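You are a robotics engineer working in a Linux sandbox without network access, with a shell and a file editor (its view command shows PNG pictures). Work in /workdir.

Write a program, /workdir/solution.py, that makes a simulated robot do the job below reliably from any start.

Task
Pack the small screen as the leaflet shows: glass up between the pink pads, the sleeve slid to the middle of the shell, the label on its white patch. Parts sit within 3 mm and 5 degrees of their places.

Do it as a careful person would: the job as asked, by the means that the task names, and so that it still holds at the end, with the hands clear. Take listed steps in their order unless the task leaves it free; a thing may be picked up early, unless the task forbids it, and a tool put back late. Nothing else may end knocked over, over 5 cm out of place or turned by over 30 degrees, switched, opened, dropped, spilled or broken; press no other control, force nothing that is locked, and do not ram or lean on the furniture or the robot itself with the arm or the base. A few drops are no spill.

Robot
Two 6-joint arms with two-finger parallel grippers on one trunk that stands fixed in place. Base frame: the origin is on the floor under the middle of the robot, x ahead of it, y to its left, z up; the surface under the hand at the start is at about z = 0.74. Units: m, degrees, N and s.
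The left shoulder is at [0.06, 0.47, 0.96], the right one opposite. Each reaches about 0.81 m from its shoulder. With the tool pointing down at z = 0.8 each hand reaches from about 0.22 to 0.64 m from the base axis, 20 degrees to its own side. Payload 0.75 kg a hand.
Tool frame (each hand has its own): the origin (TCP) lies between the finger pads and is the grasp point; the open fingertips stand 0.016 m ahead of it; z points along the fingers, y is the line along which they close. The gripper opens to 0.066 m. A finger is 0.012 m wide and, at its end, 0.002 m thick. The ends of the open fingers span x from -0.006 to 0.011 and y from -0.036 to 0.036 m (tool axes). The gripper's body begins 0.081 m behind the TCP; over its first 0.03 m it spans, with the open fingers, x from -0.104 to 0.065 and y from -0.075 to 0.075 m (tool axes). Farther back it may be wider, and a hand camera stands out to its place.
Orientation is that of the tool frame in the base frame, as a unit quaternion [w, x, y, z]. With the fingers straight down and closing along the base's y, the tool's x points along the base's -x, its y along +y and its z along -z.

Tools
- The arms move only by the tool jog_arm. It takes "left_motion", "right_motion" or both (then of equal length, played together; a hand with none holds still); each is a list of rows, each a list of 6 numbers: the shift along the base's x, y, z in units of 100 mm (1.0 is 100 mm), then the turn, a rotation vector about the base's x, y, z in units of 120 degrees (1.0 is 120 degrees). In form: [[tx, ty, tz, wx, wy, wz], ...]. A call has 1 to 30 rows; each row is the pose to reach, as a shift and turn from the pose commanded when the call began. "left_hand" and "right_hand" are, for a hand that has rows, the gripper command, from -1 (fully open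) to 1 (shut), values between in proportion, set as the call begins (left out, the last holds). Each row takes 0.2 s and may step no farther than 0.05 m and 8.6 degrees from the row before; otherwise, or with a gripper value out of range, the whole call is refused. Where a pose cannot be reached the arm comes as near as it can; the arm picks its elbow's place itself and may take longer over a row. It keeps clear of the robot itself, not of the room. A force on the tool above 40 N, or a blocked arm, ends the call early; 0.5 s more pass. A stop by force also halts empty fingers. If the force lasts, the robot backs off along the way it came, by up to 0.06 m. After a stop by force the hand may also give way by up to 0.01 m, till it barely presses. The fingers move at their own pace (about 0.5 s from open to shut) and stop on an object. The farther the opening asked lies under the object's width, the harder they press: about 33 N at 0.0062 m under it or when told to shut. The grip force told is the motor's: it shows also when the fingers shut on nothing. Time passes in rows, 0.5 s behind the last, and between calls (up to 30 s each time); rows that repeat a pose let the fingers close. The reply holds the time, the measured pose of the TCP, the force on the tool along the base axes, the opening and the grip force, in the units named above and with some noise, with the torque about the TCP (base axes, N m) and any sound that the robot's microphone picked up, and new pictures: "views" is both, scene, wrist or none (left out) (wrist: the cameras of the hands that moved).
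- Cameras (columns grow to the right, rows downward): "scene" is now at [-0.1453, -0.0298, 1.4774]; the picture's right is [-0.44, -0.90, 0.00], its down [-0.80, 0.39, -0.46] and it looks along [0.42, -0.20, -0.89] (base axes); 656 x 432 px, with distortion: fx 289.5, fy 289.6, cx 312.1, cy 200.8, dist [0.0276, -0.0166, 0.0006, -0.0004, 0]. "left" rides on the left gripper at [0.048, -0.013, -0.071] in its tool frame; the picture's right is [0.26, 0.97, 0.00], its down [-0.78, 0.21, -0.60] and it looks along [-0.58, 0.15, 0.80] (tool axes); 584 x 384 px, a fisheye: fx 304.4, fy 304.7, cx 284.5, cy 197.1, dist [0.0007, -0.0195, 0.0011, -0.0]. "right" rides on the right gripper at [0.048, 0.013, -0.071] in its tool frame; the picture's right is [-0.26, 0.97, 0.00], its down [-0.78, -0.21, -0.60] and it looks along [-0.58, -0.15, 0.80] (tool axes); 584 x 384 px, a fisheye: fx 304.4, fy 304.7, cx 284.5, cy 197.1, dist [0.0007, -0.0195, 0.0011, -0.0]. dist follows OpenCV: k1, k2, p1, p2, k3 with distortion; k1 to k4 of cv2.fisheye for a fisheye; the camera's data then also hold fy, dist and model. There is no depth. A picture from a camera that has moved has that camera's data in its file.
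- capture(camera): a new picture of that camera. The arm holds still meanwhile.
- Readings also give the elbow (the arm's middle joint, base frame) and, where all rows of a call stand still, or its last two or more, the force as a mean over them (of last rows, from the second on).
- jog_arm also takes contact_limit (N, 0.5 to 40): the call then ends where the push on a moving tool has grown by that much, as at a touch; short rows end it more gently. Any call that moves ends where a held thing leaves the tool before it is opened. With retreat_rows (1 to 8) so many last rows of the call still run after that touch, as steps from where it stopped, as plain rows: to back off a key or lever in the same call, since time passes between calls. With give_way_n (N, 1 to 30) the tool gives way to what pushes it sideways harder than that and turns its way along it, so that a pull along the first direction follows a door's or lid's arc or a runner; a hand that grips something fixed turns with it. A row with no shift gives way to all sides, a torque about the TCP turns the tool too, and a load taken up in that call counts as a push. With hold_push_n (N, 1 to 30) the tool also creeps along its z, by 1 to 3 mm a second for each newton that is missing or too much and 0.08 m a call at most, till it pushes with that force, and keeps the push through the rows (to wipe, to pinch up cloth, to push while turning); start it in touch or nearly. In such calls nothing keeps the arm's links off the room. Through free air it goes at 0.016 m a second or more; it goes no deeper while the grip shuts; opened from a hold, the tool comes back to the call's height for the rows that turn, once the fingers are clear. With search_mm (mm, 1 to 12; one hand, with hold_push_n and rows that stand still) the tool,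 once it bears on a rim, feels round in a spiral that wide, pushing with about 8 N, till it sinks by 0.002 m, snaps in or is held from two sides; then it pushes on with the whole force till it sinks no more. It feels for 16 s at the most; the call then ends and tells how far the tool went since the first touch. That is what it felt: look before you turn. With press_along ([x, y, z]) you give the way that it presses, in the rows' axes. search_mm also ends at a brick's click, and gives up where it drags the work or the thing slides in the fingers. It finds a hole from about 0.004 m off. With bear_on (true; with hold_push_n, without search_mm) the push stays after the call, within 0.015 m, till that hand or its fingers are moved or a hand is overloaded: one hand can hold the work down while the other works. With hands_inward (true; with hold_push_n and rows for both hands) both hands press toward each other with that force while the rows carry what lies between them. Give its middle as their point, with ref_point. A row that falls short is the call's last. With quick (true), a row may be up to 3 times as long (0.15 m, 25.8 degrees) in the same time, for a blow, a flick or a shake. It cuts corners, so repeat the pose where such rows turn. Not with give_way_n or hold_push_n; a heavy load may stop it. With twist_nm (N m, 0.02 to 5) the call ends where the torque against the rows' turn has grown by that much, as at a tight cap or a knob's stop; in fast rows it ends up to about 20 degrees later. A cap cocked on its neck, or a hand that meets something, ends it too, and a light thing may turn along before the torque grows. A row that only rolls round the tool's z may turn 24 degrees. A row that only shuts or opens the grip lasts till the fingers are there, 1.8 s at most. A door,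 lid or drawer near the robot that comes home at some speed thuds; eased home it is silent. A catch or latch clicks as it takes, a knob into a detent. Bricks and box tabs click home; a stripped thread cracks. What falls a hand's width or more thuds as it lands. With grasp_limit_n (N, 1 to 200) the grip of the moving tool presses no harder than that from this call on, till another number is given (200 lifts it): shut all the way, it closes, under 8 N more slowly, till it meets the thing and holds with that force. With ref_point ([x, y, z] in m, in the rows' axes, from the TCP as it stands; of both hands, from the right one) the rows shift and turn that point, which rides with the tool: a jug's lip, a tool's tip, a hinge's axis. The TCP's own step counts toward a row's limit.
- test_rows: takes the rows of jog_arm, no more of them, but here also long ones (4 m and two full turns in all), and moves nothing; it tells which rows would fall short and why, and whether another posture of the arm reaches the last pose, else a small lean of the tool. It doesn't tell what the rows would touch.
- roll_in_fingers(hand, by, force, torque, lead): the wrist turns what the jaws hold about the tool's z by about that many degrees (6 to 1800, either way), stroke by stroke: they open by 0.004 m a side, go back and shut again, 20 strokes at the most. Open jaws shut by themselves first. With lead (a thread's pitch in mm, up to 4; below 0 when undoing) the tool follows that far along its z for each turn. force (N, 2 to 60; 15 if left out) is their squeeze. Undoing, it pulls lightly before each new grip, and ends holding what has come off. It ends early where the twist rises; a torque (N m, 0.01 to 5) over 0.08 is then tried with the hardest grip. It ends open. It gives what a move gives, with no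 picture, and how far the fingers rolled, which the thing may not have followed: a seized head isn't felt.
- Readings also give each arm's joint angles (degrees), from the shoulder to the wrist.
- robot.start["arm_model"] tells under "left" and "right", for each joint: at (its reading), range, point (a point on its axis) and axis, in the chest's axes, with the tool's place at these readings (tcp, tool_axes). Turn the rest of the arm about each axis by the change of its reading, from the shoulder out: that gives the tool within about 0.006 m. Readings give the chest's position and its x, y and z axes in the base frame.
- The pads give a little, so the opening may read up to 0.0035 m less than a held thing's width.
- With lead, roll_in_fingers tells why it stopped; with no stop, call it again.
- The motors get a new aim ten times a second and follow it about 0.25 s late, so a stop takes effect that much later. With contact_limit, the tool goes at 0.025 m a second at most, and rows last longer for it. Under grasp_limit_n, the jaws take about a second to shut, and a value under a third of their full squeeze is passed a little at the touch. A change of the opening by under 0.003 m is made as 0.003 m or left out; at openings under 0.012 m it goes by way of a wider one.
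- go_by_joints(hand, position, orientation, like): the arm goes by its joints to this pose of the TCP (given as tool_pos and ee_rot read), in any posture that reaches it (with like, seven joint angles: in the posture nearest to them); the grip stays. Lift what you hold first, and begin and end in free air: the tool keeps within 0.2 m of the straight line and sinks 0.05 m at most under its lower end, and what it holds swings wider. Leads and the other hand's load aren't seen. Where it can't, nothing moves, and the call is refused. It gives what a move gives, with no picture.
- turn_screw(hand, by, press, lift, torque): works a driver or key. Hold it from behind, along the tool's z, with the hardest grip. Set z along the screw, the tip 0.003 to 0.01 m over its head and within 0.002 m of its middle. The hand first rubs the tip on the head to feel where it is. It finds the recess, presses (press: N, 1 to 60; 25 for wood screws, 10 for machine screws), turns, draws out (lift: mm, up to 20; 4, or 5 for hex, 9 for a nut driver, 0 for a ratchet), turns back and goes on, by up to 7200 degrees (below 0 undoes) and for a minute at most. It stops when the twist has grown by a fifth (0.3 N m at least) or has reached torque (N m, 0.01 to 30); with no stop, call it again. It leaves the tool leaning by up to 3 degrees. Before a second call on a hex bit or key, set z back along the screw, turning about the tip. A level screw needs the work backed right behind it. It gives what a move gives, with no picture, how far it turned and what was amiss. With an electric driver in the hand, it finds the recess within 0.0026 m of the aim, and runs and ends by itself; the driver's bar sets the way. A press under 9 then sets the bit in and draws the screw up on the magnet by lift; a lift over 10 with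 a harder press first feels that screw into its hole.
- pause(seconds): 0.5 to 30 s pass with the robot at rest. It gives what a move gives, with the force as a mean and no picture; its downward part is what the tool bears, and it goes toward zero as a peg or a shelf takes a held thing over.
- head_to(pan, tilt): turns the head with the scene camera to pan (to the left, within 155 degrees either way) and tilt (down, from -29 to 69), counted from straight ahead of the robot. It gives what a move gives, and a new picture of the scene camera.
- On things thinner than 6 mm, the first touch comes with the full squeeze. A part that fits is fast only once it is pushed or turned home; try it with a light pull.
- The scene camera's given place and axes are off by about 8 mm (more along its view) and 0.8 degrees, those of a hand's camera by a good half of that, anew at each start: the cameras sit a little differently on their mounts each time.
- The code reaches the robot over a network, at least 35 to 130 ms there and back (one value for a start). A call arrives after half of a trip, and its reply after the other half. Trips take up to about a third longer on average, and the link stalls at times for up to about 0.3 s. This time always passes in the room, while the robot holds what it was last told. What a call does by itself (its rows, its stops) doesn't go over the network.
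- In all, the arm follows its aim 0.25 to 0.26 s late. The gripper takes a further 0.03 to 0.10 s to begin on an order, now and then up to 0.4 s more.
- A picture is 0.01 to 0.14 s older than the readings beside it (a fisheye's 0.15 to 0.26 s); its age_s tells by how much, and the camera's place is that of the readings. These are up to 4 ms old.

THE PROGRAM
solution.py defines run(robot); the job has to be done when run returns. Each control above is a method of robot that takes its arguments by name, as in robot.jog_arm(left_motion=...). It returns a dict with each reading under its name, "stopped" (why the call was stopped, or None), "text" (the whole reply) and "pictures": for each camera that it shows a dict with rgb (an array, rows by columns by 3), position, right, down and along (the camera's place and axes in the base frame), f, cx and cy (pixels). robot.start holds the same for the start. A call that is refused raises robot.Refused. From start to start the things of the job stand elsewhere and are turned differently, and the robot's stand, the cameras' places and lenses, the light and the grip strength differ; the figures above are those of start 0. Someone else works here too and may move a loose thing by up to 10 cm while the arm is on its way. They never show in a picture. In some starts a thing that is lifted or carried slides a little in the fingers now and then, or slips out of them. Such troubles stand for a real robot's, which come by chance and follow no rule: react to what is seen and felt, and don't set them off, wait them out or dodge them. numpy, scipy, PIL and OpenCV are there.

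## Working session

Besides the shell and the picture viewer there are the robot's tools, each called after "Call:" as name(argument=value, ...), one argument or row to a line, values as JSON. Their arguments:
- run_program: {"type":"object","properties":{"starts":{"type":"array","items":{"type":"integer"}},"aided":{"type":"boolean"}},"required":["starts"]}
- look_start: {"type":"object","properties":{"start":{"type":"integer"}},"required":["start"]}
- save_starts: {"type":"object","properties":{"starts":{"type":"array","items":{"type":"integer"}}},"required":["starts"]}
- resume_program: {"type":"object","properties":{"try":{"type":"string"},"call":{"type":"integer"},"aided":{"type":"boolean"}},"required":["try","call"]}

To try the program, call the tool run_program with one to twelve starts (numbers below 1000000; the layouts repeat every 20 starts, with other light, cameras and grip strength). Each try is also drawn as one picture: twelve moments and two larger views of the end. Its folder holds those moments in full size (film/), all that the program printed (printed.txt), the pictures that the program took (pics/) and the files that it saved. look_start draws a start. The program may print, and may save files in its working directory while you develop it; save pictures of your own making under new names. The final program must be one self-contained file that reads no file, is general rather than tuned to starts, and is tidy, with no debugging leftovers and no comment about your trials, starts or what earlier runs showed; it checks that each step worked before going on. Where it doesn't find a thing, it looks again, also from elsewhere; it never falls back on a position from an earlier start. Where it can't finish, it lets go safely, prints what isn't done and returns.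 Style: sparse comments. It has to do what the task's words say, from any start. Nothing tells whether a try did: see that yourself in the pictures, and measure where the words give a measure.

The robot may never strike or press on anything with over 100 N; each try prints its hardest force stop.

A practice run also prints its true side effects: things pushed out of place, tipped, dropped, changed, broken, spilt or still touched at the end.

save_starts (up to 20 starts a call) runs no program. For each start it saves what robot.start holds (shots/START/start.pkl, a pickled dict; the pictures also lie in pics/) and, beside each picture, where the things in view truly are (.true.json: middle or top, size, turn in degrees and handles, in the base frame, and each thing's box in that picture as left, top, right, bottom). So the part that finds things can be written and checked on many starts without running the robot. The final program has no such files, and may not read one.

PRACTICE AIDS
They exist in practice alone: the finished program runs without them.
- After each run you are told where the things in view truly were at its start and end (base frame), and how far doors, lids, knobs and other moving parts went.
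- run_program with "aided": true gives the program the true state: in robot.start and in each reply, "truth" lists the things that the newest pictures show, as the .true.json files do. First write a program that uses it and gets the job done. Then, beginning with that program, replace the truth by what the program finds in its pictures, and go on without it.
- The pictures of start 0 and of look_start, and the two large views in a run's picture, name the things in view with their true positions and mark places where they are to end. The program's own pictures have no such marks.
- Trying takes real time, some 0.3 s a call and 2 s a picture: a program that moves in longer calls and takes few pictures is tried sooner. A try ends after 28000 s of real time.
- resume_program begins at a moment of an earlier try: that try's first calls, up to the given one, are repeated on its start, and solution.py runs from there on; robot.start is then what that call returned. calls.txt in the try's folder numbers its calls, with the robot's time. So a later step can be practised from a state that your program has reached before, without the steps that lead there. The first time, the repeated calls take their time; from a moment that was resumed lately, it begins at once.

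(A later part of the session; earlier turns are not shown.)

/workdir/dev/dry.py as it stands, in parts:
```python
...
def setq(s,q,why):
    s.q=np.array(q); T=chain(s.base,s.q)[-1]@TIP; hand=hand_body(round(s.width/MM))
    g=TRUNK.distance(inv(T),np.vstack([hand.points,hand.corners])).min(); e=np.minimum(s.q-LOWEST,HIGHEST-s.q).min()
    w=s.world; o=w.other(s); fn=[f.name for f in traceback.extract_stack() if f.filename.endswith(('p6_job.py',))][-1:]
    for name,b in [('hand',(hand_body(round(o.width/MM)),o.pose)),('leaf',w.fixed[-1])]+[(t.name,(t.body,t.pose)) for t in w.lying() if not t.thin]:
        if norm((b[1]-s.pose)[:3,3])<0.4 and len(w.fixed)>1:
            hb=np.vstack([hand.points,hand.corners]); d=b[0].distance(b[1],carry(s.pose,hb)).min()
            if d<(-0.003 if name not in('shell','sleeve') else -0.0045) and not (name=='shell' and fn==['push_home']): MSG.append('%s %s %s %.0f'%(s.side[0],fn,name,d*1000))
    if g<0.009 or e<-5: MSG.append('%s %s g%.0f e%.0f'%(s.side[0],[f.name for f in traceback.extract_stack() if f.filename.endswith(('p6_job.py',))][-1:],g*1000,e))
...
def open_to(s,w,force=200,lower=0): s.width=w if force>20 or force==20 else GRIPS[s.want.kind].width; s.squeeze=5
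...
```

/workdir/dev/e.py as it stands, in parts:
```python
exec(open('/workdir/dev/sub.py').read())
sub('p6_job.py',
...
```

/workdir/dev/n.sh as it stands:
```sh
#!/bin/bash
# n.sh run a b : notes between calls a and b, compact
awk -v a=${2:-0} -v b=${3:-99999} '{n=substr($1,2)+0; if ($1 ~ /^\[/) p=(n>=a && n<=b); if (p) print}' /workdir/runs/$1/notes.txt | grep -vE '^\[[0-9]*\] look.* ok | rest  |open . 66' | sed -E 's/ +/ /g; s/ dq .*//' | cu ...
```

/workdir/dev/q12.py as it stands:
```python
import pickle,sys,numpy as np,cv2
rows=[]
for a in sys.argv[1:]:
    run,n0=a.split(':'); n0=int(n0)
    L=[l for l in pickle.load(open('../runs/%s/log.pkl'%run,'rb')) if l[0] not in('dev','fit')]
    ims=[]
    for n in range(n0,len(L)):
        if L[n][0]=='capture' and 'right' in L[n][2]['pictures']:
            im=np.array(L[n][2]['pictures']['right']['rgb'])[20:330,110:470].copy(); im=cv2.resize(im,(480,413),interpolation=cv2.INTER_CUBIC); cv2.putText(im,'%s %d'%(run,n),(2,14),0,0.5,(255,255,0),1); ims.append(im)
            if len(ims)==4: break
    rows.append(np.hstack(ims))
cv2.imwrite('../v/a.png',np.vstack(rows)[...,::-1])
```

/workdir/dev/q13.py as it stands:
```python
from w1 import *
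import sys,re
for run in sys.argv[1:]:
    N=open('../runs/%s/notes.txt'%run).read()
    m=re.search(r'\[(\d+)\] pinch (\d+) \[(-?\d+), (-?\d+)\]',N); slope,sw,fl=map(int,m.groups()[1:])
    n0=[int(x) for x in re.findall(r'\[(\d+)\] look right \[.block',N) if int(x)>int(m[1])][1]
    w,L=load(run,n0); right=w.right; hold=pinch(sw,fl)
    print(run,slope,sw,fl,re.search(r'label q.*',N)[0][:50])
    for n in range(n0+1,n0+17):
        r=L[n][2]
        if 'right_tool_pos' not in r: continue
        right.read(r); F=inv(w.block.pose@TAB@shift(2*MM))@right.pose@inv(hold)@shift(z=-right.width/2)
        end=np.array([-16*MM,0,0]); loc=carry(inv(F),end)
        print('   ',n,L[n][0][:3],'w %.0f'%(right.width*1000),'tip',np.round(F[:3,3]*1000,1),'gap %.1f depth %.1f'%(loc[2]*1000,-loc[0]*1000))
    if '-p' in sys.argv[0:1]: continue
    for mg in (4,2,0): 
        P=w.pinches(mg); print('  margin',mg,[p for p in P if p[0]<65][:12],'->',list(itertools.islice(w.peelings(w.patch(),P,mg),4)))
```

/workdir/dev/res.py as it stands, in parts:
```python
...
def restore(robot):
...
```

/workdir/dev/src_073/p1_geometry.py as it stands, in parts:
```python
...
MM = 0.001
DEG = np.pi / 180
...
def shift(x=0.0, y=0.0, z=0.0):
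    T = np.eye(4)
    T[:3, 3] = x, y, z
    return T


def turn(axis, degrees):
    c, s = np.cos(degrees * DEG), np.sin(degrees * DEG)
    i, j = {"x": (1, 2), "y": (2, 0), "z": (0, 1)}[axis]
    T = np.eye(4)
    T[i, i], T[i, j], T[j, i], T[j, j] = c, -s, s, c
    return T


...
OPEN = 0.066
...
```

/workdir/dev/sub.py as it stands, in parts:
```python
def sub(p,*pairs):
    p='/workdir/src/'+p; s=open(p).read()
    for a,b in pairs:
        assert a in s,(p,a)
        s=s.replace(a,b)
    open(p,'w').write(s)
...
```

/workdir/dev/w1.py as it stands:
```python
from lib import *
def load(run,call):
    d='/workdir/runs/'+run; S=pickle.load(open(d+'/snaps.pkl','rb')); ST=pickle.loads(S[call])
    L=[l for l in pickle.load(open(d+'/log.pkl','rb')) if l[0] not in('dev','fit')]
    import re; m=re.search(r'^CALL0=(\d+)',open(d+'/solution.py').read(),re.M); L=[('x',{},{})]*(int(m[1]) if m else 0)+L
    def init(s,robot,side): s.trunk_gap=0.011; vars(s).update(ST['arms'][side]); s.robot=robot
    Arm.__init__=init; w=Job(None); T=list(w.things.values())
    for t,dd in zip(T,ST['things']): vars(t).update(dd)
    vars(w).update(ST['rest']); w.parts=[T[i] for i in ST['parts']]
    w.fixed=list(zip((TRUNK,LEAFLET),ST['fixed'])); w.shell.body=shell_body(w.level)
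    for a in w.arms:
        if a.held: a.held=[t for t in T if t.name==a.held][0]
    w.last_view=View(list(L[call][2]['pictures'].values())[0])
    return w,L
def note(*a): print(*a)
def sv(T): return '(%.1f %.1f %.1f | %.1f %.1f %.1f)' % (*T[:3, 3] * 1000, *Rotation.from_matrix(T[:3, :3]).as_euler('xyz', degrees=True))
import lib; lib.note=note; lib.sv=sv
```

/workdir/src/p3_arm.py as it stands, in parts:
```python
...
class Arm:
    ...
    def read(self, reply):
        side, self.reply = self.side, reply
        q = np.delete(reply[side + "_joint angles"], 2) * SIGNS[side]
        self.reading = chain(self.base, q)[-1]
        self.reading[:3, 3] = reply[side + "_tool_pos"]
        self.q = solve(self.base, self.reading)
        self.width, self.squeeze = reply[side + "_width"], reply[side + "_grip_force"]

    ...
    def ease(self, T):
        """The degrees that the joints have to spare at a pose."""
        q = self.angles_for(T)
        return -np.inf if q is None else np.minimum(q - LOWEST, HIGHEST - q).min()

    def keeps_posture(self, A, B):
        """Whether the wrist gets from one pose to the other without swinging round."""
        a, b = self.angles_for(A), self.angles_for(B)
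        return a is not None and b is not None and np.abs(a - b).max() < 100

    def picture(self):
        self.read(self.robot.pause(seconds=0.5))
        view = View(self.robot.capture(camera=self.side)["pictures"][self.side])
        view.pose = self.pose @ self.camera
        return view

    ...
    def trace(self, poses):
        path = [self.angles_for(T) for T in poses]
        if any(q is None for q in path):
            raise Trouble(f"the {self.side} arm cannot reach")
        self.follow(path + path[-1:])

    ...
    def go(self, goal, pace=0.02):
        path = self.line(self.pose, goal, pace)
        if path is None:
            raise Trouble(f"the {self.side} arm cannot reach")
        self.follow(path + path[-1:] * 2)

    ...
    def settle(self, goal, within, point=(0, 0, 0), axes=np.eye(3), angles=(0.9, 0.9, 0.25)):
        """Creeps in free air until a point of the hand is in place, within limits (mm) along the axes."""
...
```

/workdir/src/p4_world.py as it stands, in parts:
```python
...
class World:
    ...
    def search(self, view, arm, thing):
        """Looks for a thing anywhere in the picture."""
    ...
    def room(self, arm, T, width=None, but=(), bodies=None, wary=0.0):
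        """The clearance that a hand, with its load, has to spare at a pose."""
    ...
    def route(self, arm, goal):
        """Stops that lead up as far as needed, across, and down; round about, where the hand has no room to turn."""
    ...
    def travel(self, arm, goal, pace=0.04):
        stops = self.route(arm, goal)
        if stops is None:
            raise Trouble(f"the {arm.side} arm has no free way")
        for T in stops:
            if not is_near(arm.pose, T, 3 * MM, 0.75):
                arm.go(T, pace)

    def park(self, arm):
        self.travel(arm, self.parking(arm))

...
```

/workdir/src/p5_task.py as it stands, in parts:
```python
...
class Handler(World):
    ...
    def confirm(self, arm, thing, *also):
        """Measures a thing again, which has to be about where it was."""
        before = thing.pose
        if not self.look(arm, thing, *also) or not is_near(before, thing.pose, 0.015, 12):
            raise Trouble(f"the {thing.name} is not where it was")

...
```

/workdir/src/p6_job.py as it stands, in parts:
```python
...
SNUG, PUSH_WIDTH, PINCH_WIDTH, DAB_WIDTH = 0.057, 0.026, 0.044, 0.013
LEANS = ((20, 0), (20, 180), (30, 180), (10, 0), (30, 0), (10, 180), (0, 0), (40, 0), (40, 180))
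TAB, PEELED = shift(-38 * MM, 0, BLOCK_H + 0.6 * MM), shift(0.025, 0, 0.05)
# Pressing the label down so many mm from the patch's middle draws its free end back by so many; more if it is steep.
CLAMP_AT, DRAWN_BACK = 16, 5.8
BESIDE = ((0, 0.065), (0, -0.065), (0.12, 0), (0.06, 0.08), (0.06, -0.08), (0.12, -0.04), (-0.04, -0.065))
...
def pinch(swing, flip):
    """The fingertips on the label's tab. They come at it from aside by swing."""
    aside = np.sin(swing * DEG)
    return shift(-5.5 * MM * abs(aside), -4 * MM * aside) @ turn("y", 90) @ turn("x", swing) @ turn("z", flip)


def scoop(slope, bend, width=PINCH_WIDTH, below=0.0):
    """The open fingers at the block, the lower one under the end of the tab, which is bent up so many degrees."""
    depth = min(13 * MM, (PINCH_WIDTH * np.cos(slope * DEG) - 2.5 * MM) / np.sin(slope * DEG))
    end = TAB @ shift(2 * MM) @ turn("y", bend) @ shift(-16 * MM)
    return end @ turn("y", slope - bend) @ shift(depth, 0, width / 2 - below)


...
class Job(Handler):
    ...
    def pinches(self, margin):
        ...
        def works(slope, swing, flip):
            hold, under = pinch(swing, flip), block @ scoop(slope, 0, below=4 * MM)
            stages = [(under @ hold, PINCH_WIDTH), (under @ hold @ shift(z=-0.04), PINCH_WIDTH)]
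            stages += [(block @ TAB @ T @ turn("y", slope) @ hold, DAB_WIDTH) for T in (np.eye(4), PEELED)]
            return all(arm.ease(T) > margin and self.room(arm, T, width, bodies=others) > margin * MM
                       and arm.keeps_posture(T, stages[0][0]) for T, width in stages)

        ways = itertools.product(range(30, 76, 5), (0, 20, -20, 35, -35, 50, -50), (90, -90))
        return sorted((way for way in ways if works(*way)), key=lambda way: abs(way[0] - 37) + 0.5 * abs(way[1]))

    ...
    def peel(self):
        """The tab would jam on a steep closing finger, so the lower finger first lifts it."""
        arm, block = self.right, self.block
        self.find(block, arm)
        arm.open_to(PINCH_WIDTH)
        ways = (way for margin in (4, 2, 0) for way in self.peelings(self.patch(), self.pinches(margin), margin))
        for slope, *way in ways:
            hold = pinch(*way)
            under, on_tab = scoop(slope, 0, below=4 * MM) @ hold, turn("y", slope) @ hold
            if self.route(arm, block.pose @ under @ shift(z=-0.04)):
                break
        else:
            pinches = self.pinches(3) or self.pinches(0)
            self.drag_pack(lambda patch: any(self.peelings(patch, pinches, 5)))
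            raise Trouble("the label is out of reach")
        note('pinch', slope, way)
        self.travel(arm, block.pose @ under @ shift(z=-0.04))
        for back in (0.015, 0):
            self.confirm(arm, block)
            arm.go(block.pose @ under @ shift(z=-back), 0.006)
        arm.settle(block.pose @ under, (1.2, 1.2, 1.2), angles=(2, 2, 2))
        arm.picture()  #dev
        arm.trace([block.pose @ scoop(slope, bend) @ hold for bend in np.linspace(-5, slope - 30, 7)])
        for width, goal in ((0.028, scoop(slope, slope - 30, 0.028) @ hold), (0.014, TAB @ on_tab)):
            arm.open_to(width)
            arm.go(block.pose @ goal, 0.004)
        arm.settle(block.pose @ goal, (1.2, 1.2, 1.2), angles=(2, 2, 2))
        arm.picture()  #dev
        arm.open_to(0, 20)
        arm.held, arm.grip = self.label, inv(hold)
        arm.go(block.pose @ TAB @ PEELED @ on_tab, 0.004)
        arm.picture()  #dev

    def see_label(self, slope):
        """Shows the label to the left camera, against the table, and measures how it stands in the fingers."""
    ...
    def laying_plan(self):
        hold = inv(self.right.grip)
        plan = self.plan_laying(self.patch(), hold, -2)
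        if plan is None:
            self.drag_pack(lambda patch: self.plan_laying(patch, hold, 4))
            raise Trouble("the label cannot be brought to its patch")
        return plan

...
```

```bash
cd /workdir/dev; for s in 84 86 87 80; do grep -n "pinch" ../runs/077_start$s/notes.txt | head -2; done; python q13.py 077_start84 077_start86 077_start87 077_start80 2>&1 | cut -c1-260; python q12.py 077_start84:439 077_start86:474 077_start80:304
```

```text
396:[440] pinch 65 [20, -90]
501:[601] pinch 65 [20, -90]
387:[475] pinch 65 [-20, 90]
290:[333] pinch 50 [20, -90]
279:[305] pinch 65 [-20, 90]
077_start84 65 20 -90 label q 0.00 n 138 (-8.0 7.6 0.0 | -0.0 -0.0 -3.0)
    448 jog w 44 tip [-14.8   0.9 -14. ] gap 4.8 depth 13.2
    449 pau w 44 tip [-14.9   0.7 -14.1] gap 4.9 depth 13.3
    451 jog w 44 tip [-10.1  -2.3  -3.6] gap -3.9 depth 5.7
    452 jog w 28 tip [-2.9 -2.5 -0.3] gap -11.8 depth 5.7
    453 jog w 28 tip [-7.3  0.7 -3.2] gap -6.6 depth 6.5
    454 jog w 14 tip [-1.1 -0.3 -1. ] gap -13.2 depth 7.1
    455 jog w 14 tip [-8.4  0.7 -2.6] gap -5.8 depth 5.6
    456 pau w 14 tip [-8.6  0.6 -2.7] gap -5.6 depth 5.6
    458 jog w 1 tip [-3.8  0.8 -0.3] gap -10.9 depth 5.4
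    459 pau w 0 tip [-3.8  0.9 -0.3] gap -11.0 depth 5.4
    460 jog w 0 tip [21.  -1.6 47.4] gap -53.6 depth -27.3
    461 jog w 0 tip [21.3 -1.7 48.5] gap -54.2 depth -28.4
    462 pau w 0 tip [21.5 -1.5 48.6] gap -54.5 depth -28.3
  margin 4 [(40, 50, -90), (45, 50, -90), (50, 50, 90), (50, 50, -90), (60, 35, -90), (55, 50, 90), (55, 50, -90), (60, 50, 90), (60, 50, -90)] -> [(65, 20, -90), (75, 0, 90), (75, 0, -90), (70, 20, -90)]
  margin 2 [(40, 50, -90), (45, 50, 90), (45, 50, -90), (50, 50, 90), (50, 50, -90), (60, 35, 90), (60, 35, -90), (55, 50, 90), (55, 50, -90), (60, 50, 90), (60, 50, -90)] -> [(70, 0, -90), (65, 20, -90), (75, 0, 90), (75, 0, -90)]
  margin 0 [(35, 50, -90), (40, 50, -90), (45, 50, 90), (45, 50, -90), (55, 35, -90), (50, 50, 90), (50, 50, -90), (60, 35, 90), (60, 35, -90), (55, 50, 90), (55, 50, -90), (60, 50, 90)] -> [(65, 0, -90), (70, 0, -90), (65, 20, -90), (75, 0, 90)]
077_start86 65 -20 90 label q 0.00 n 140 (-8.0 -8.0 -0.0 | 0.0 0.0 6.0)
    483 jog w 44 tip [-17.1   0.1 -14.3] gap 6.9 depth 12.5
    484 jog w 44 tip [-16.2   0.  -14.1] gap 6.1 depth 12.7
    485 jog w 44 tip [-14.6   0.5 -13.2] gap 4.2 depth 12.6
    486 pau w 44 tip [-14.2   0.5 -13.1] gap 3.9 depth 12.6
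    488 jog w 44 tip [-10.8  -0.3  -3.9] gap -3.1 depth 5.7
    489 jog w 28 tip [-5.4 -0.4 -1.4] gap -9.1 depth 5.7
    490 jog w 28 tip [-8.   0.9 -2.3] gap -6.3 depth 5.5
    491 jog w 15 tip [-3.7  0.4 -0.4] gap -11.0 depth 5.5
    492 jog w 15 tip [-8.7  0.2 -3.2] gap -5.3 depth 5.9
    493 pau w 15 tip [-9.   0.1 -3.3] gap -5.0 depth 5.9
    495 jog w 0 tip [-2.1 -0.1 -0.2] gap -12.5 depth 6.0
    496 pau w 0 tip [-2.1 -0.2 -0.2] gap -12.5 depth 6.0
    497 jog w 0 tip [ 5.5  0.3 17.5] gap -26.9 depth -6.8
    498 jog w 0 tip [20.3 -0.6 45.7] gap -52.1 depth -26.4
  margin 4 [] -> [(65, -20, 90), (70, -20, 90), (65, -35, 90), (75, -20, 90)]
  margin 2 [(60, -50, 90)] -> [(65, -20, 90), (70, -20, 90), (65, -35, 90), (60, -50, 90)]
  margin 0 [(60, 50, 90), (60, 50, -90), (60, -50, 90), (60, -50, -90)] -> [(65, -20, 90), (75, 0, 90), (75, 0, -90), (70, -20, 90)]
077_start87 50 20 -90 label q 1.00 n 182 (7.0 1.0 0.0 | -0.5 -0.2 -2.2)
    341 jog w 44 tip [-10.1   0.8 -12.3] gap 3.4 depth 13.2
    342 pau w 44 tip [ -9.9   0.8 -12.3] gap 3.2 depth 13.3
    344 jog w 44 tip [-6.2  0.3 -6.6] gap -3.3 depth 11.3
    345 jog w 28 tip [-0.6 -0.  -1.5] gap -10.8 depth 11.0
    346 jog w 28 tip [-6.6 -1.6 -4.5] gap -4.3 depth 9.5
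    347 jog w 14 tip [-0.8 -1.4  0.7] gap -12.0 depth 9.3
    348 jog w 14 tip [-6.7 -0.6 -3.9] gap -4.6 depth 9.0
    349 pau w 14 tip [-6.8 -0.5 -4.1] gap -4.4 depth 9.1
    351 jog w 0 tip [2.  0.1 6.1] gap -17.6 depth 7.2
    352 pau w 0 tip [2.  0.  6.1] gap -17.6 depth 7.1
    353 jog w 0 tip [18.8  2.  41.4] gap -53.3 depth -9.4
    354 jog w 0 tip [23.6  0.8 49.6] gap -62.2 depth -12.6
    355 pau w 0 tip [23.8  0.7 49.9] gap -62.5 depth -12.7
  margin 4 [(35, -20, 90), (35, -20, -90), (40, -20, 90), (40, -20, -90), (30, -20, 90), (30, -20, -90), (45, -20, 90), (35, 35, 90), (35, 35, -90), (35, -35, 90), (35, -35, -90), (40, 35, 90)] -> [(50, 20, -90), (55, 20, -90), (65, 0, 90), (65, 0, -90)]
  margin 2 [(35, -20, 90), (35, -20, -90), (40, -20, 90), (40, -20, -90), (30, -20, 90), (30, -20, -90), (45, -20, 90), (35, 35, 90), (35, 35, -90), (35, -35, 90), (35, -35, -90), (40, 35, 90)] -> [(35, -20, -90), (40, -20, -90), (30, -20, -90), (50, 20, -90)]
  margin 0 [(35, -20, 90), (35, -20, -90), (40, -20, 90), (40, -20, -90), (30, -20, 90), (30, -20, -90), (45, -20, 90), (45, -20, -90), (35, 35, 90), (35, 35, -90), (35, -35, 90), (35, -35, -90)] -> [(35, -20, -90), (40, -20, -90), (30, -20, -90), (45, -20, -9
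077_start80 65 -20 90 label q 1.00 n 178 (2.3 1.2 0.0 | -0.1 -0.3 -0.7)
    312 jog w 44 tip [-15.6   1.1 -13.9] gap 5.5 depth 12.7
    313 jog w 44 tip [-14.7   0.9 -14.6] gap 4.9 depth 13.8
    314 jog w 44 tip [-14.9   0.4 -13.7] gap 4.7 depth 13.0
    315 pau w 44 tip [-15.    0.6 -13.7] gap 4.8 depth 12.9
    317 jog w 44 tip [-10.    2.   -3.6] gap -3.9 depth 5.7
    318 jog w 28 tip [-3.1  2.1 -0.4] gap -11.6 depth 5.8
    319 jog w 28 tip [-8.9  2.9 -2.3] gap -5.5 depth 5.1
    320 jog w 14 tip [-4.2  3.5  0.1] gap -10.8 depth 4.9
    321 jog w 14 tip [-9.5  0.4 -3.8] gap -4.3 depth 6.2
    322 pau w 14 tip [-9.7  0.4 -3.9] gap -4.1 depth 6.2
    324 jog w 1 tip [0.1 0.5 3.5] gap -16.0 depth 3.8
    325 pau w 0 tip [ 2.4 -0.4  3.4] gap -18.0 depth 4.9
    326 jog w 0 tip [18.  -0.1 40.5] gap -48.1 depth -22.0
    327 jog w 0 tip [22.   0.2 50. ] gap -55.5 depth -29.4
  margin 4 [(55, -35, 90), (60, -35, 90), (55, -50, -90)] -> [(65, -20, 90), (70, -20, 90), (75, -20, 90)]
  margin 2 [(55, -35, 90), (50, -50, -90), (60, -35, 90), (55, -50, -90), (60, -50, 90), (60, -50, -90)] -> [(55, -35, 90), (65, -20, 90), (60, -35, 90), (70, -20, 90)]
  margin 0 [(50, -35, 90), (60, -20, 90), (55, -35, 90), (55, -35, -90), (50, -50, -90), (60, -35, 90), (55, -50, -90), (60, -50, 90), (60, -50, -90)] -> [(50, -35, 90), (60, -20, 90), (55, -35, 90), (55, -35, -90)]
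```

View /workdir/v/a.png

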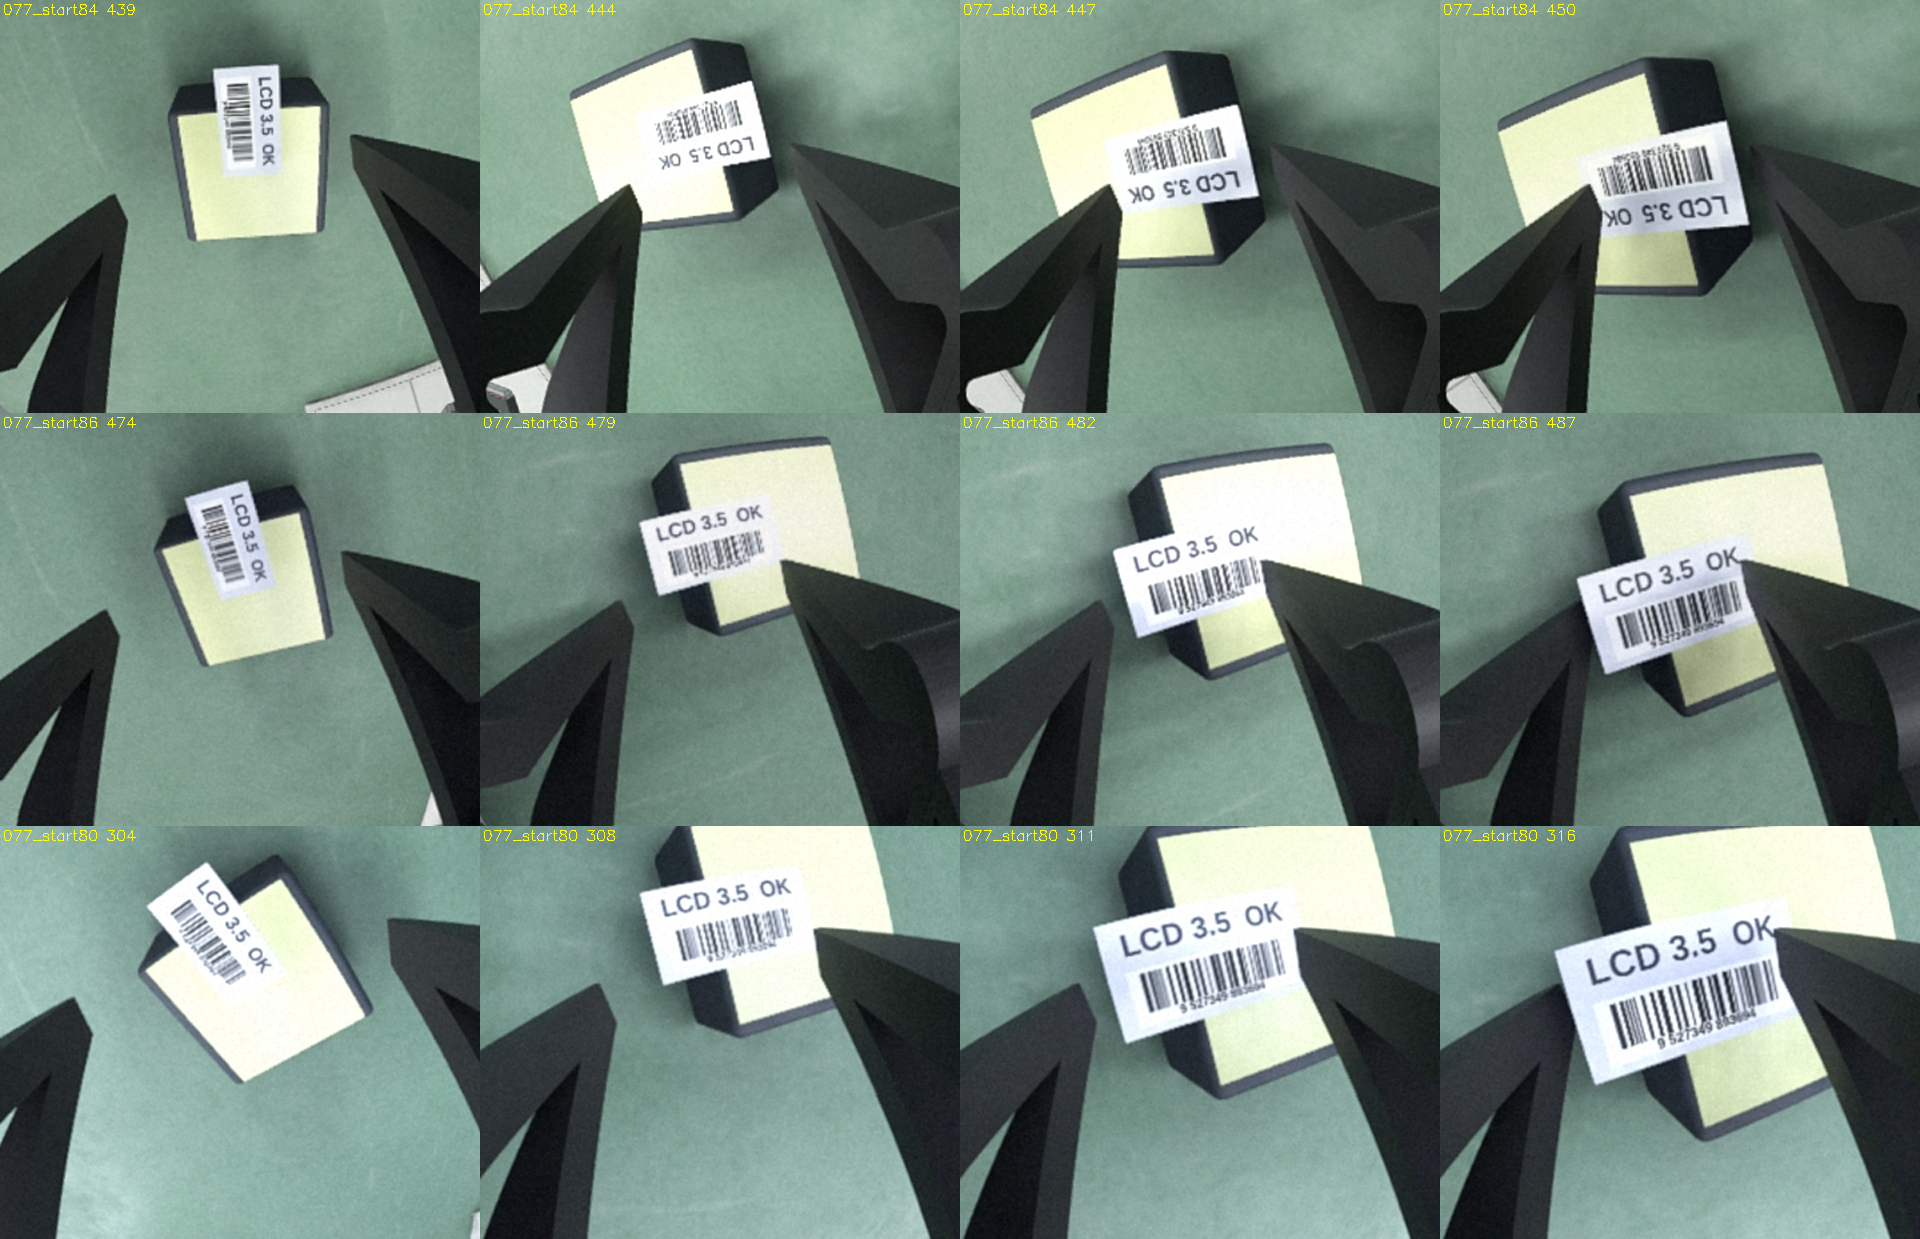

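```bash
cd /workdir/dev; cat > q14.py <<'E'
import glob,re,sys
rows=[]
for d in sorted(glob.glob('../runs/*/notes.txt')):
    if d.split('/')[2]<sys.argv[1]: continue
    N=open(d).read(); m=re.search(r'\[(\d+)\] pinch (\d+) \[(-?\d+), (-?\d+)\]',N)
    if not m: continue
    R=N[m.end():]; o=re.search(r'open r 0.0 -> (\S+) f (\S+) moved \[(.*?)\]',R); l=re.search(r'label q (\S+) n (\d+) \((.*?)\)',R)
    if o and l: rows.append((int(m[2]),d.split('/')[2],m[3],m[4],o[1],o[3],l[1],l[3]))
for r in sorted(rows): print(*r)
E
python q14.py 062; python q12.py 077_start87:343 077_start80:316 077_start84:450
```

```text
35 073_start62 -20 90 0.3  1.06 -0.06  1.8  1.00 1.7 1.7 -0.0 | -0.1 0.1 -0.9
35 073_start63 20 90 0.3  0.14 -0.04  0.44 1.00 0.6 0.5 0.0 | -0.1 -0.2 0.1
35 073_start65 20 -90 0.0 -0.39 -0.41  0.92 1.00 1.3 -0.1 0.0 | -0.1 -0.2 -0.1
35 073_start67 -20 90 0.0 0.94 0.47 1.28 1.00 0.7 -0.1 0.0 | -0.4 0.1 -0.4
35 076_start79 -20 90 0.0 0.26 1.52 1.19 1.00 -0.9 -0.9 0.0 | -0.3 -0.2 -0.8
35 077_start82 -20 90 0.0 0.67 0.12 1.19 0.96 0.2 0.5 0.0 | -0.3 -0.4 -0.4
35 077_start83 20 90 0.0  0.74 -0.12  1.64 1.00 1.4 -0.1 0.0 | -0.2 -0.2 0.3
35 077_start88 20 90 0.0 -0.61 -0.27 -0.31 1.00 -0.9 0.7 0.0 | -0.1 -0.1 -0.8
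40 077_start81 -50 90 0.0 2.31 0.01 6.53 1.00 8.5 -0.2 0.0 | -0.6 -0.0 -1.3
40 077_start85 20 90 0.5 0.35 0.12 0.97 1.00 1.6 0.4 0.0 | 0.0 -0.1 0.7
45 073_start68 0 -90 0.4 0.68 0.09 1.2  1.00 0.2 1.1 0.0 | -0.1 0.0 0.3
50 073_start61 0 -90 0.0  2.41 -0.13  4.15 0.99 4.2 0.1 -0.0 | -0.0 -0.1 -0.2
50 073_start71 20 90 0.0  2.47 -0.28  3.12 1.00 3.5 -0.1 0.0 | -0.4 -0.3 0.3
50 077_start87 20 -90 0.0 2.39 2.51 5.76 1.00 7.0 1.0 0.0 | -0.5 -0.2 -2.2
50 077_start89 20 -90 0.0  1.95 -0.73  5.08 1.00 4.5 1.5 0.0 | 0.2 -0.4 0.8
65 077_start80 -20 90 0.0 5.58 1.15 4.3  1.00 2.3 1.2 0.0 | -0.1 -0.3 -0.7
65 077_start84 20 -90 0.5 -1.31  0.53 -0.44 0.00 -8.0 7.6 0.0 | -0.0 -0.0 -3.0
65 077_start86 -20 90 0.0  0.18 -0.25  0.02 0.00 -8.0 -8.0 -0.0 | 0.0 0.0 6.0
```

View /workdir/v/a.png

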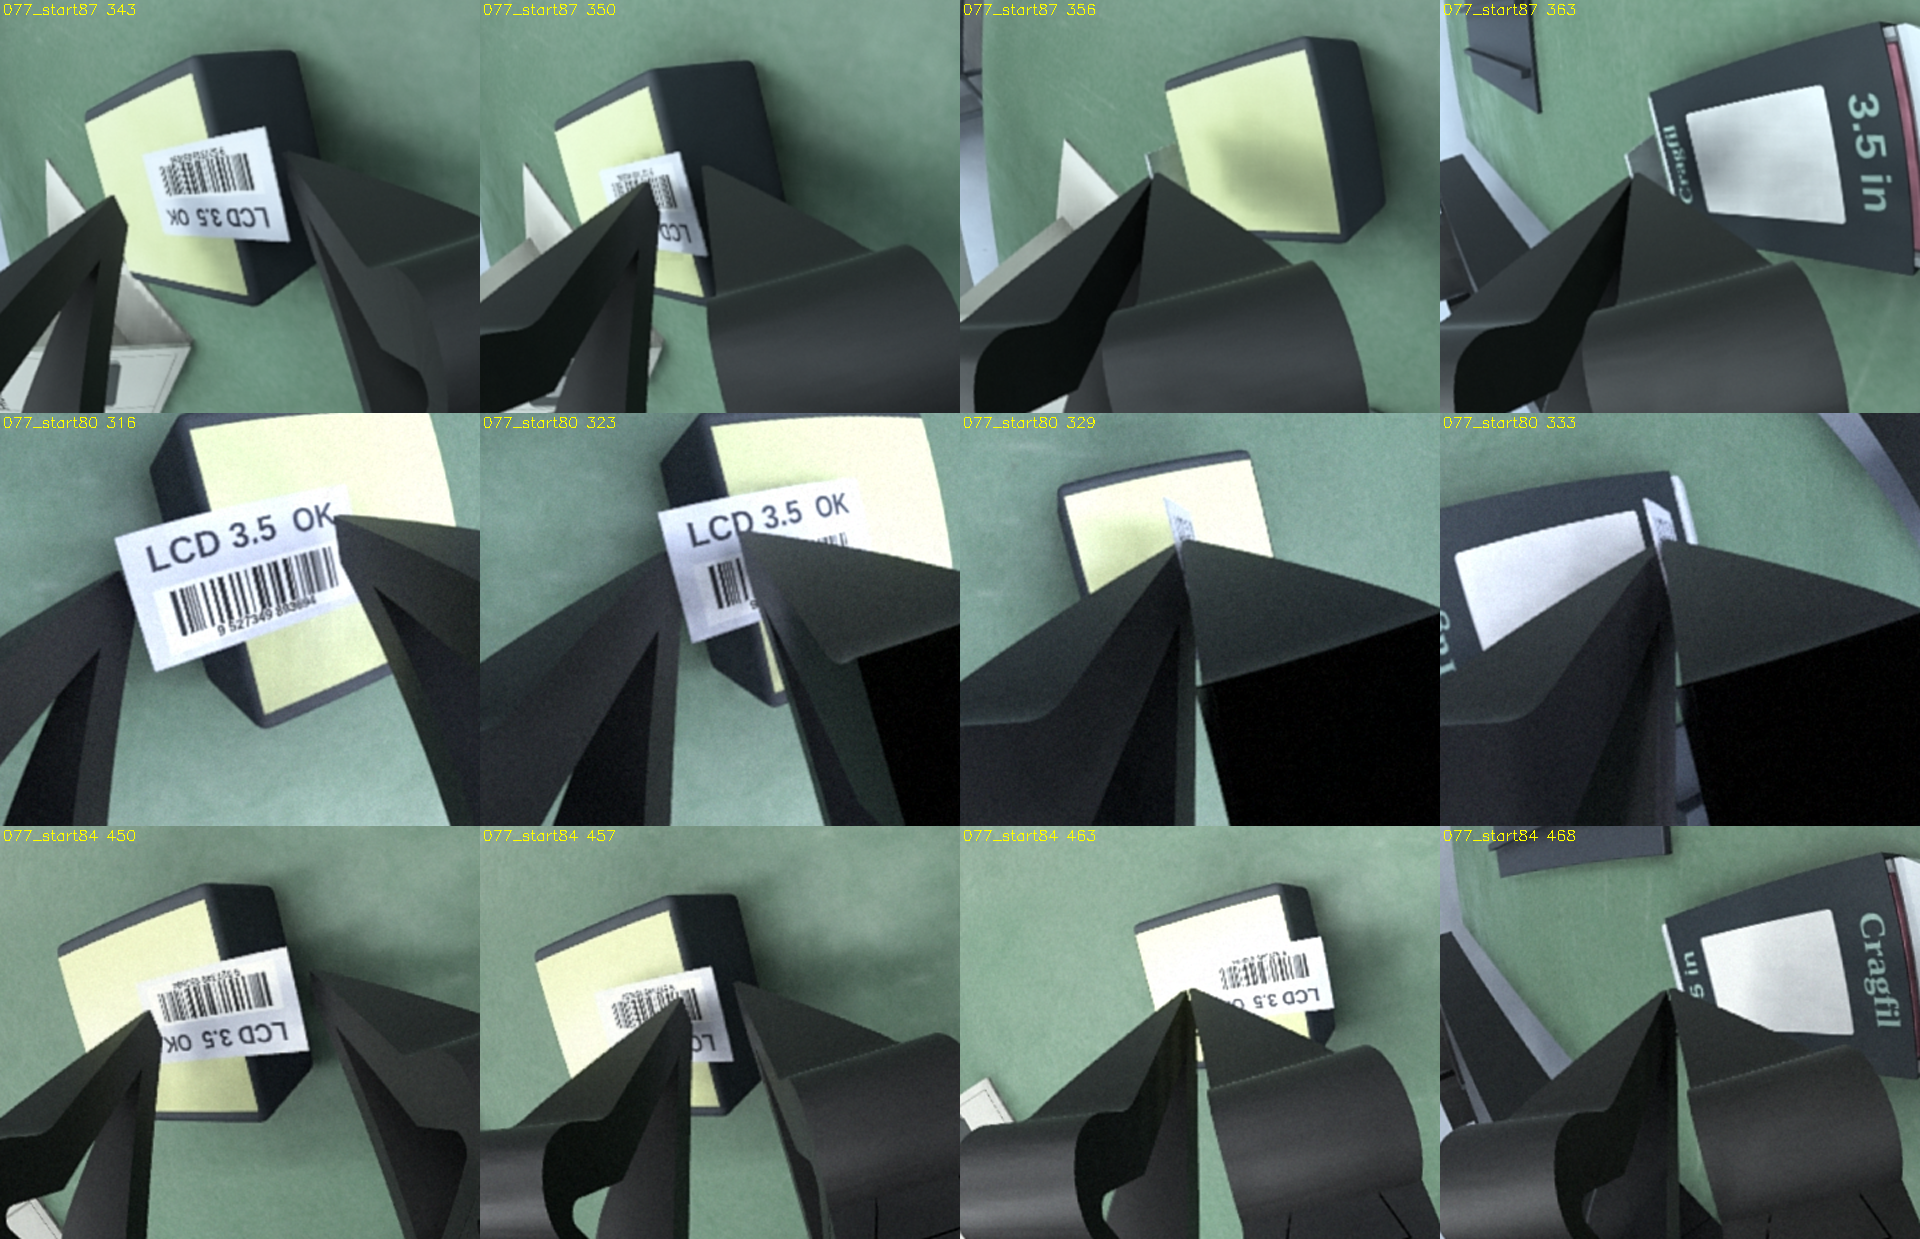

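```bash
cd /workdir; cp -r src dev/src_077; cd dev; cat > e1.py <<'E'
exec(open('/workdir/dev/sub.py').read())
sub('p6_job.py',
('''CLAMP_AT, DRAWN_BACK = 16, 5.8''','''CLAMP_AT, DRAWN_BACK = 15, 5.0'''),
('''def scoop(slope, bend, width=PINCH_WIDTH, below=0.0):
    """The open fingers at the block, the lower one under the end of the tab, which is bent up so many degrees."""
    depth = min(13 * MM, (PINCH_WIDTH * np.cos(slope * DEG) - 2.5 * MM) / np.sin(slope * DEG))
    end = TAB @ shift(2 * MM) @ turn("y", bend) @ shift(-16 * MM)
    return end @ turn("y", slope - bend) @ shift(depth, 0, width / 2 - below)
''','''def scoop(slope):
    """An opening, and the fingers at the block: the lower one under the tab, then risen, then shut on it."""
    width, sin, cos = PINCH_WIDTH if slope < 60 else OPEN, np.sin(slope * DEG), np.cos(slope * DEG)
    depth = min(14 * MM, (width * cos - 3 * MM * (1 + 1 / cos)) / sin)
    touching = TAB @ shift(-14 * MM) @ turn("y", slope) @ shift(depth, 0, width / 2)
    shut = TAB @ shift(5 * MM * np.tan(slope * DEG / 2), 0, 5 * MM) @ turn("y", slope)
    return width, shift(z=-3 * MM / cos) @ touching, shift(z=depth * (sin + 0.6 - cos)) @ touching, shut
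'''),
('''            hold, under = pinch(swing, flip), block @ scoop(slope, 0, below=4 * MM)
            stages = [(under @ hold, PINCH_WIDTH), (under @ hold @ shift(z=-0.04), PINCH_WIDTH)]
            stages += [(block @ TAB @ T @ turn("y", slope) @ hold, DAB_WIDTH) for T in (np.eye(4), PEELED)]
            return all(arm.ease(T) > margin and self.room(arm, T, width, bodies=others) > margin * MM
                       and arm.keeps_posture(T, stages[0][0]) for T, width in stages)

        ways = itertools.product(range(30, 76, 5), (0, 20, -20, 35, -35, 50, -50), (90, -90))
''','''            hold, (opening, under, _, shut) = pinch(swing, flip), scoop(slope)
            stages = [(block @ under @ hold @ shift(z=-back), opening) for back in (0, 0.04)]
            stages += [(block @ T @ hold, DAB_WIDTH) for T in (shut, PEELED @ shut)]
            return all(arm.ease(T) > margin and self.room(arm, T, width, bodies=others) > margin * MM
                       and arm.keeps_posture(T, stages[0][0]) for T, width in stages)

        ways = itertools.product(range(30, 71, 5), (0, 20, -20, 35, -35, 50, -50), (90, -90))
'''),
('shift(0.025, 0, 0.05)','shift(0.023, 0, 0.045)'),
('''        arm.open_to(PINCH_WIDTH)
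        ways = (way for margin''','''        ways = (way for margin'''),
('''            hold = pinch(*way)
            under, on_tab = scoop(slope, 0, below=4 * MM) @ hold, turn("y", slope) @ hold
            if self.route(arm, block.pose @ under @ shift(z=-0.04)):
''','''            hold, (opening, under, risen, shut) = pinch(*way), scoop(slope)
            arm.open_to(opening)
            if self.route(arm, block.pose @ under @ hold @ shift(z=-0.04)):
'''),
('''        self.travel(arm, block.pose @ under @ shift(z=-0.04))
        for back in (0.015, 0):
            self.confirm(arm, block)
            arm.go(block.pose @ under @ shift(z=-back), 0.006)
        arm.settle(block.pose @ under, (1.2, 1.2, 1.2), angles=(2, 2, 2))
        arm.picture()  #dev
        arm.trace([block.pose @ scoop(slope, bend) @ hold for bend in np.linspace(-5, slope - 30, 7)])
        for width, goal in ((0.028, scoop(slope, slope - 30, 0.028) @ hold), (0.014, TAB @ on_tab)):
            arm.open_to(width)
            arm.go(block.pose @ goal, 0.004)
        arm.settle(block.pose @ goal, (1.2, 1.2, 1.2), angles=(2, 2, 2))
''','''        self.travel(arm, block.pose @ under @ hold @ shift(z=-0.04))
        for back in (0.015, 0):
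            self.confirm(arm, block)
            arm.go(block.pose @ under @ hold @ shift(z=-back), 0.006)
        arm.settle(block.pose @ under @ hold, (1.2, 1.2, 1.2), angles=(2, 2, 2))
        arm.picture()  #dev
        arm.go(block.pose @ risen @ hold, 0.004)
        arm.picture()  #dev
        for width in np.linspace(opening, DAB_WIDTH, round(opening / 0.014)):
            if width < opening:
                arm.open_to(width)
            arm.go(block.pose @ shut @ shift(z=(width - DAB_WIDTH) / 2) @ hold, 0.004)
        arm.settle(block.pose @ shut @ hold, (1.2, 1.2, 1.2), angles=(2, 2, 2))
'''),
('''        arm.go(block.pose @ TAB @ PEELED @ on_tab, 0.004)''','''        arm.go(block.pose @ PEELED @ shut @ hold, 0.004)'''))
E
python e1.py; cat > y15.py <<'E'
def run(robot):
    job=restore(robot)
    job.peel()
    slope,lean=job.laying_plan()
    job.park(job.left)
    job.see_label(slope)
E
python res.py 077_start84 439 y15.py; cat w1.py; grep -n "pinch" ../runs/077_start81/notes.txt | head -1
```

```text
2063 solution.py

from lib import *
def load(run,call):
    d='/workdir/runs/'+run; S=pickle.load(open(d+'/snaps.pkl','rb')); ST=pickle.loads(S[call])
    L=[l for l in pickle.load(open(d+'/log.pkl','rb')) if l[0] not in('dev','fit')]
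    import re; m=re.search(r'^CALL0=(\d+)',open(d+'/solution.py').read(),re.M); L=[('x',{},{})]*(int(m[1]) if m else 0)+L
    def init(s,robot,side): s.trunk_gap=0.011; vars(s).update(ST['arms'][side]); s.robot=robot
    Arm.__init__=init; w=Job(None); T=list(w.things.values())
    for t,dd in zip(T,ST['things']): vars(t).update(dd)
    vars(w).update(ST['rest']); w.parts=[T[i] for i in ST['parts']]
    w.fixed=list(zip((TRUNK,LEAFLET),ST['fixed'])); w.shell.body=shell_body(w.level)
    for a in w.arms:
        if a.held: a.held=[t for t in T if t.name==a.held][0]
    w.last_view=View(list(L[call][2]['pictures'].values())[0])
    return w,L
def note(*a): print(*a)
def sv(T): return '(%.1f %.1f %.1f | %.1f %.1f %.1f)' % (*T[:3, 3] * 1000, *Rotation.from_matrix(T[:3, :3]).as_euler('xyz', degrees=True))
import lib; lib.note=note; lib.sv=sv
537:[711] pinch 40 [-50, 90]
```

Call:
resume_program(
  try="077_start84",
  call=439,
)

```text
start 84: the program ran to its end; ended at 998 s after 145 calls; force stops 0; side effects: none; picture: runs/078_start84/film.png
truly, at the start (base frame, m): moulded screen shell middle [0.437, -0.071, 0.747], turned -48.0 degrees; foam pad middle [0.436, 0.07, 0.756], turned 12.0 degrees; small phone screen middle [0.416, 0.162, 0.756], turned 12.0 degrees; foam pad middle [0.395, 0.255, 0.756], turned 12.0 degrees; card sleeve middle [0.284, -0.12, 0.749], turned -118.0 degrees; sleeve label middle [0.31, -0.373, 0.785], turned -10.0 degrees; ribbed pad rest middle [0.416, 0.162, 0.747], turned -78.0 degrees; label block middle [0.337, -0.378, 0.762], turned -100.0 degrees; sleeve leaflet middle [0.672, -0.158, 0.873], turned -77.0 degrees
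truly, at the end (base frame, m): moulded screen shell middle [0.357, -0.067, 0.748], turned 119.0 degrees; foam pad middle [0.357, -0.066, 0.752], turned -61.0 degrees; card sleeve middle [0.358, -0.068, 0.749], turned 119.0 degrees; sleeve label middle [0.324, -0.375, 0.785], turned -10.0 degrees; ribbed pad rest middle [0.416, 0.162, 0.747], turned -78.0 degrees; sleeve leaflet middle [0.672, -0.158, 0.873], turned -77.0 degrees; label block middle [0.337, -0.378, 0.762], turned -100.0 degrees
```

```bash
cd /workdir/dev; ./n.sh 078_start84 439 480; python q12.py 078_start84:449
```

```text
[441] r block q 1.00 n 227 d 225 chi 1.5 inn (0.0 0.3 0.4 | 0.2 -0.0 -0.0) (332.7 -381.5 740.0 | 0.0 0.0 -10.5)
[441] pinch 65 [20, -90]
[445] r block q 1.00 n 217 d 190 chi 1.0 inn (-0.2 0.6 -0.3 | 0.2 -0.2 0.0) (332.5 -381.4 740.0 | 0.0 -0.0 -10.4)
[448] r block q 0.99 n 218 d 166 chi 0.6 inn (0.1 -0.0 -0.1 | 0.2 0.0 0.1) (332.5 -381.4 740.0 | 0.0 0.0 -10.4)
[449] settle r 0 off (0.4 0.3 0.3 | 0.1 0.1 -0.3)
[456] open r 52.8 -> 53.1 f 0.2 moved [ 0.25 0.31 -0.08]
[458] open r 39.5 -> 39.0 f 0.0 moved [-0.04 -0.52 0.4 ]
[460] open r 26.2 -> 25.9 f 0.2 moved [-0.34 0.4 -0.24]
[462] open r 13.0 -> 13.0 f 0.1 moved [ 0.37 -0.29 0.16]
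[465] settle r 2 off (0.7 0.9 1.0 | -0.4 0.7 -0.5)
[469] open r 0.0 -> 0.0 f 24.4 moved [ 0.28 0.75 -0.5 ]
[480] l shell q 0.92 n 48 d 213 chi 5.0 inn (-0.3 0.1 0.3 | -0.5 -1.0 -0.5) (354.3 -70.7 741.1 | -0.0 -0.0 -61.1)
[480] l sleeve q 1.00 n 100 d 215 chi 2.9 inn (0.6 -0.1 -0.4 | -0.4 0.2 -0.1) (355.1 -71.0 740.0 | -0.0 -0.0 -61.3)
[480] label q 0.00 n 140 (-8.0 7.9 -0.0 | 0.0 0.0 -6.0)
[480] label q 0.00 n 140 (-8.0 7.9 -0.0 | 0.0 0.0 -6.0)Traceback (most recent call last):
  File "/workdir/dev/q12.py", line 11, in <module>
    rows.append(np.hstack(ims))
                ~~~~~~~~~^^^^^
    return _nx.concatenate(arrs, 1, dtype=dtype, casting=casting)
           ~~~~~~~~~~~~~~~^^^^^^^^^^^^^^^^^^^^^^^^^^^^^^^^^^^^^^^
ValueError: need at least one array to concatenate
```

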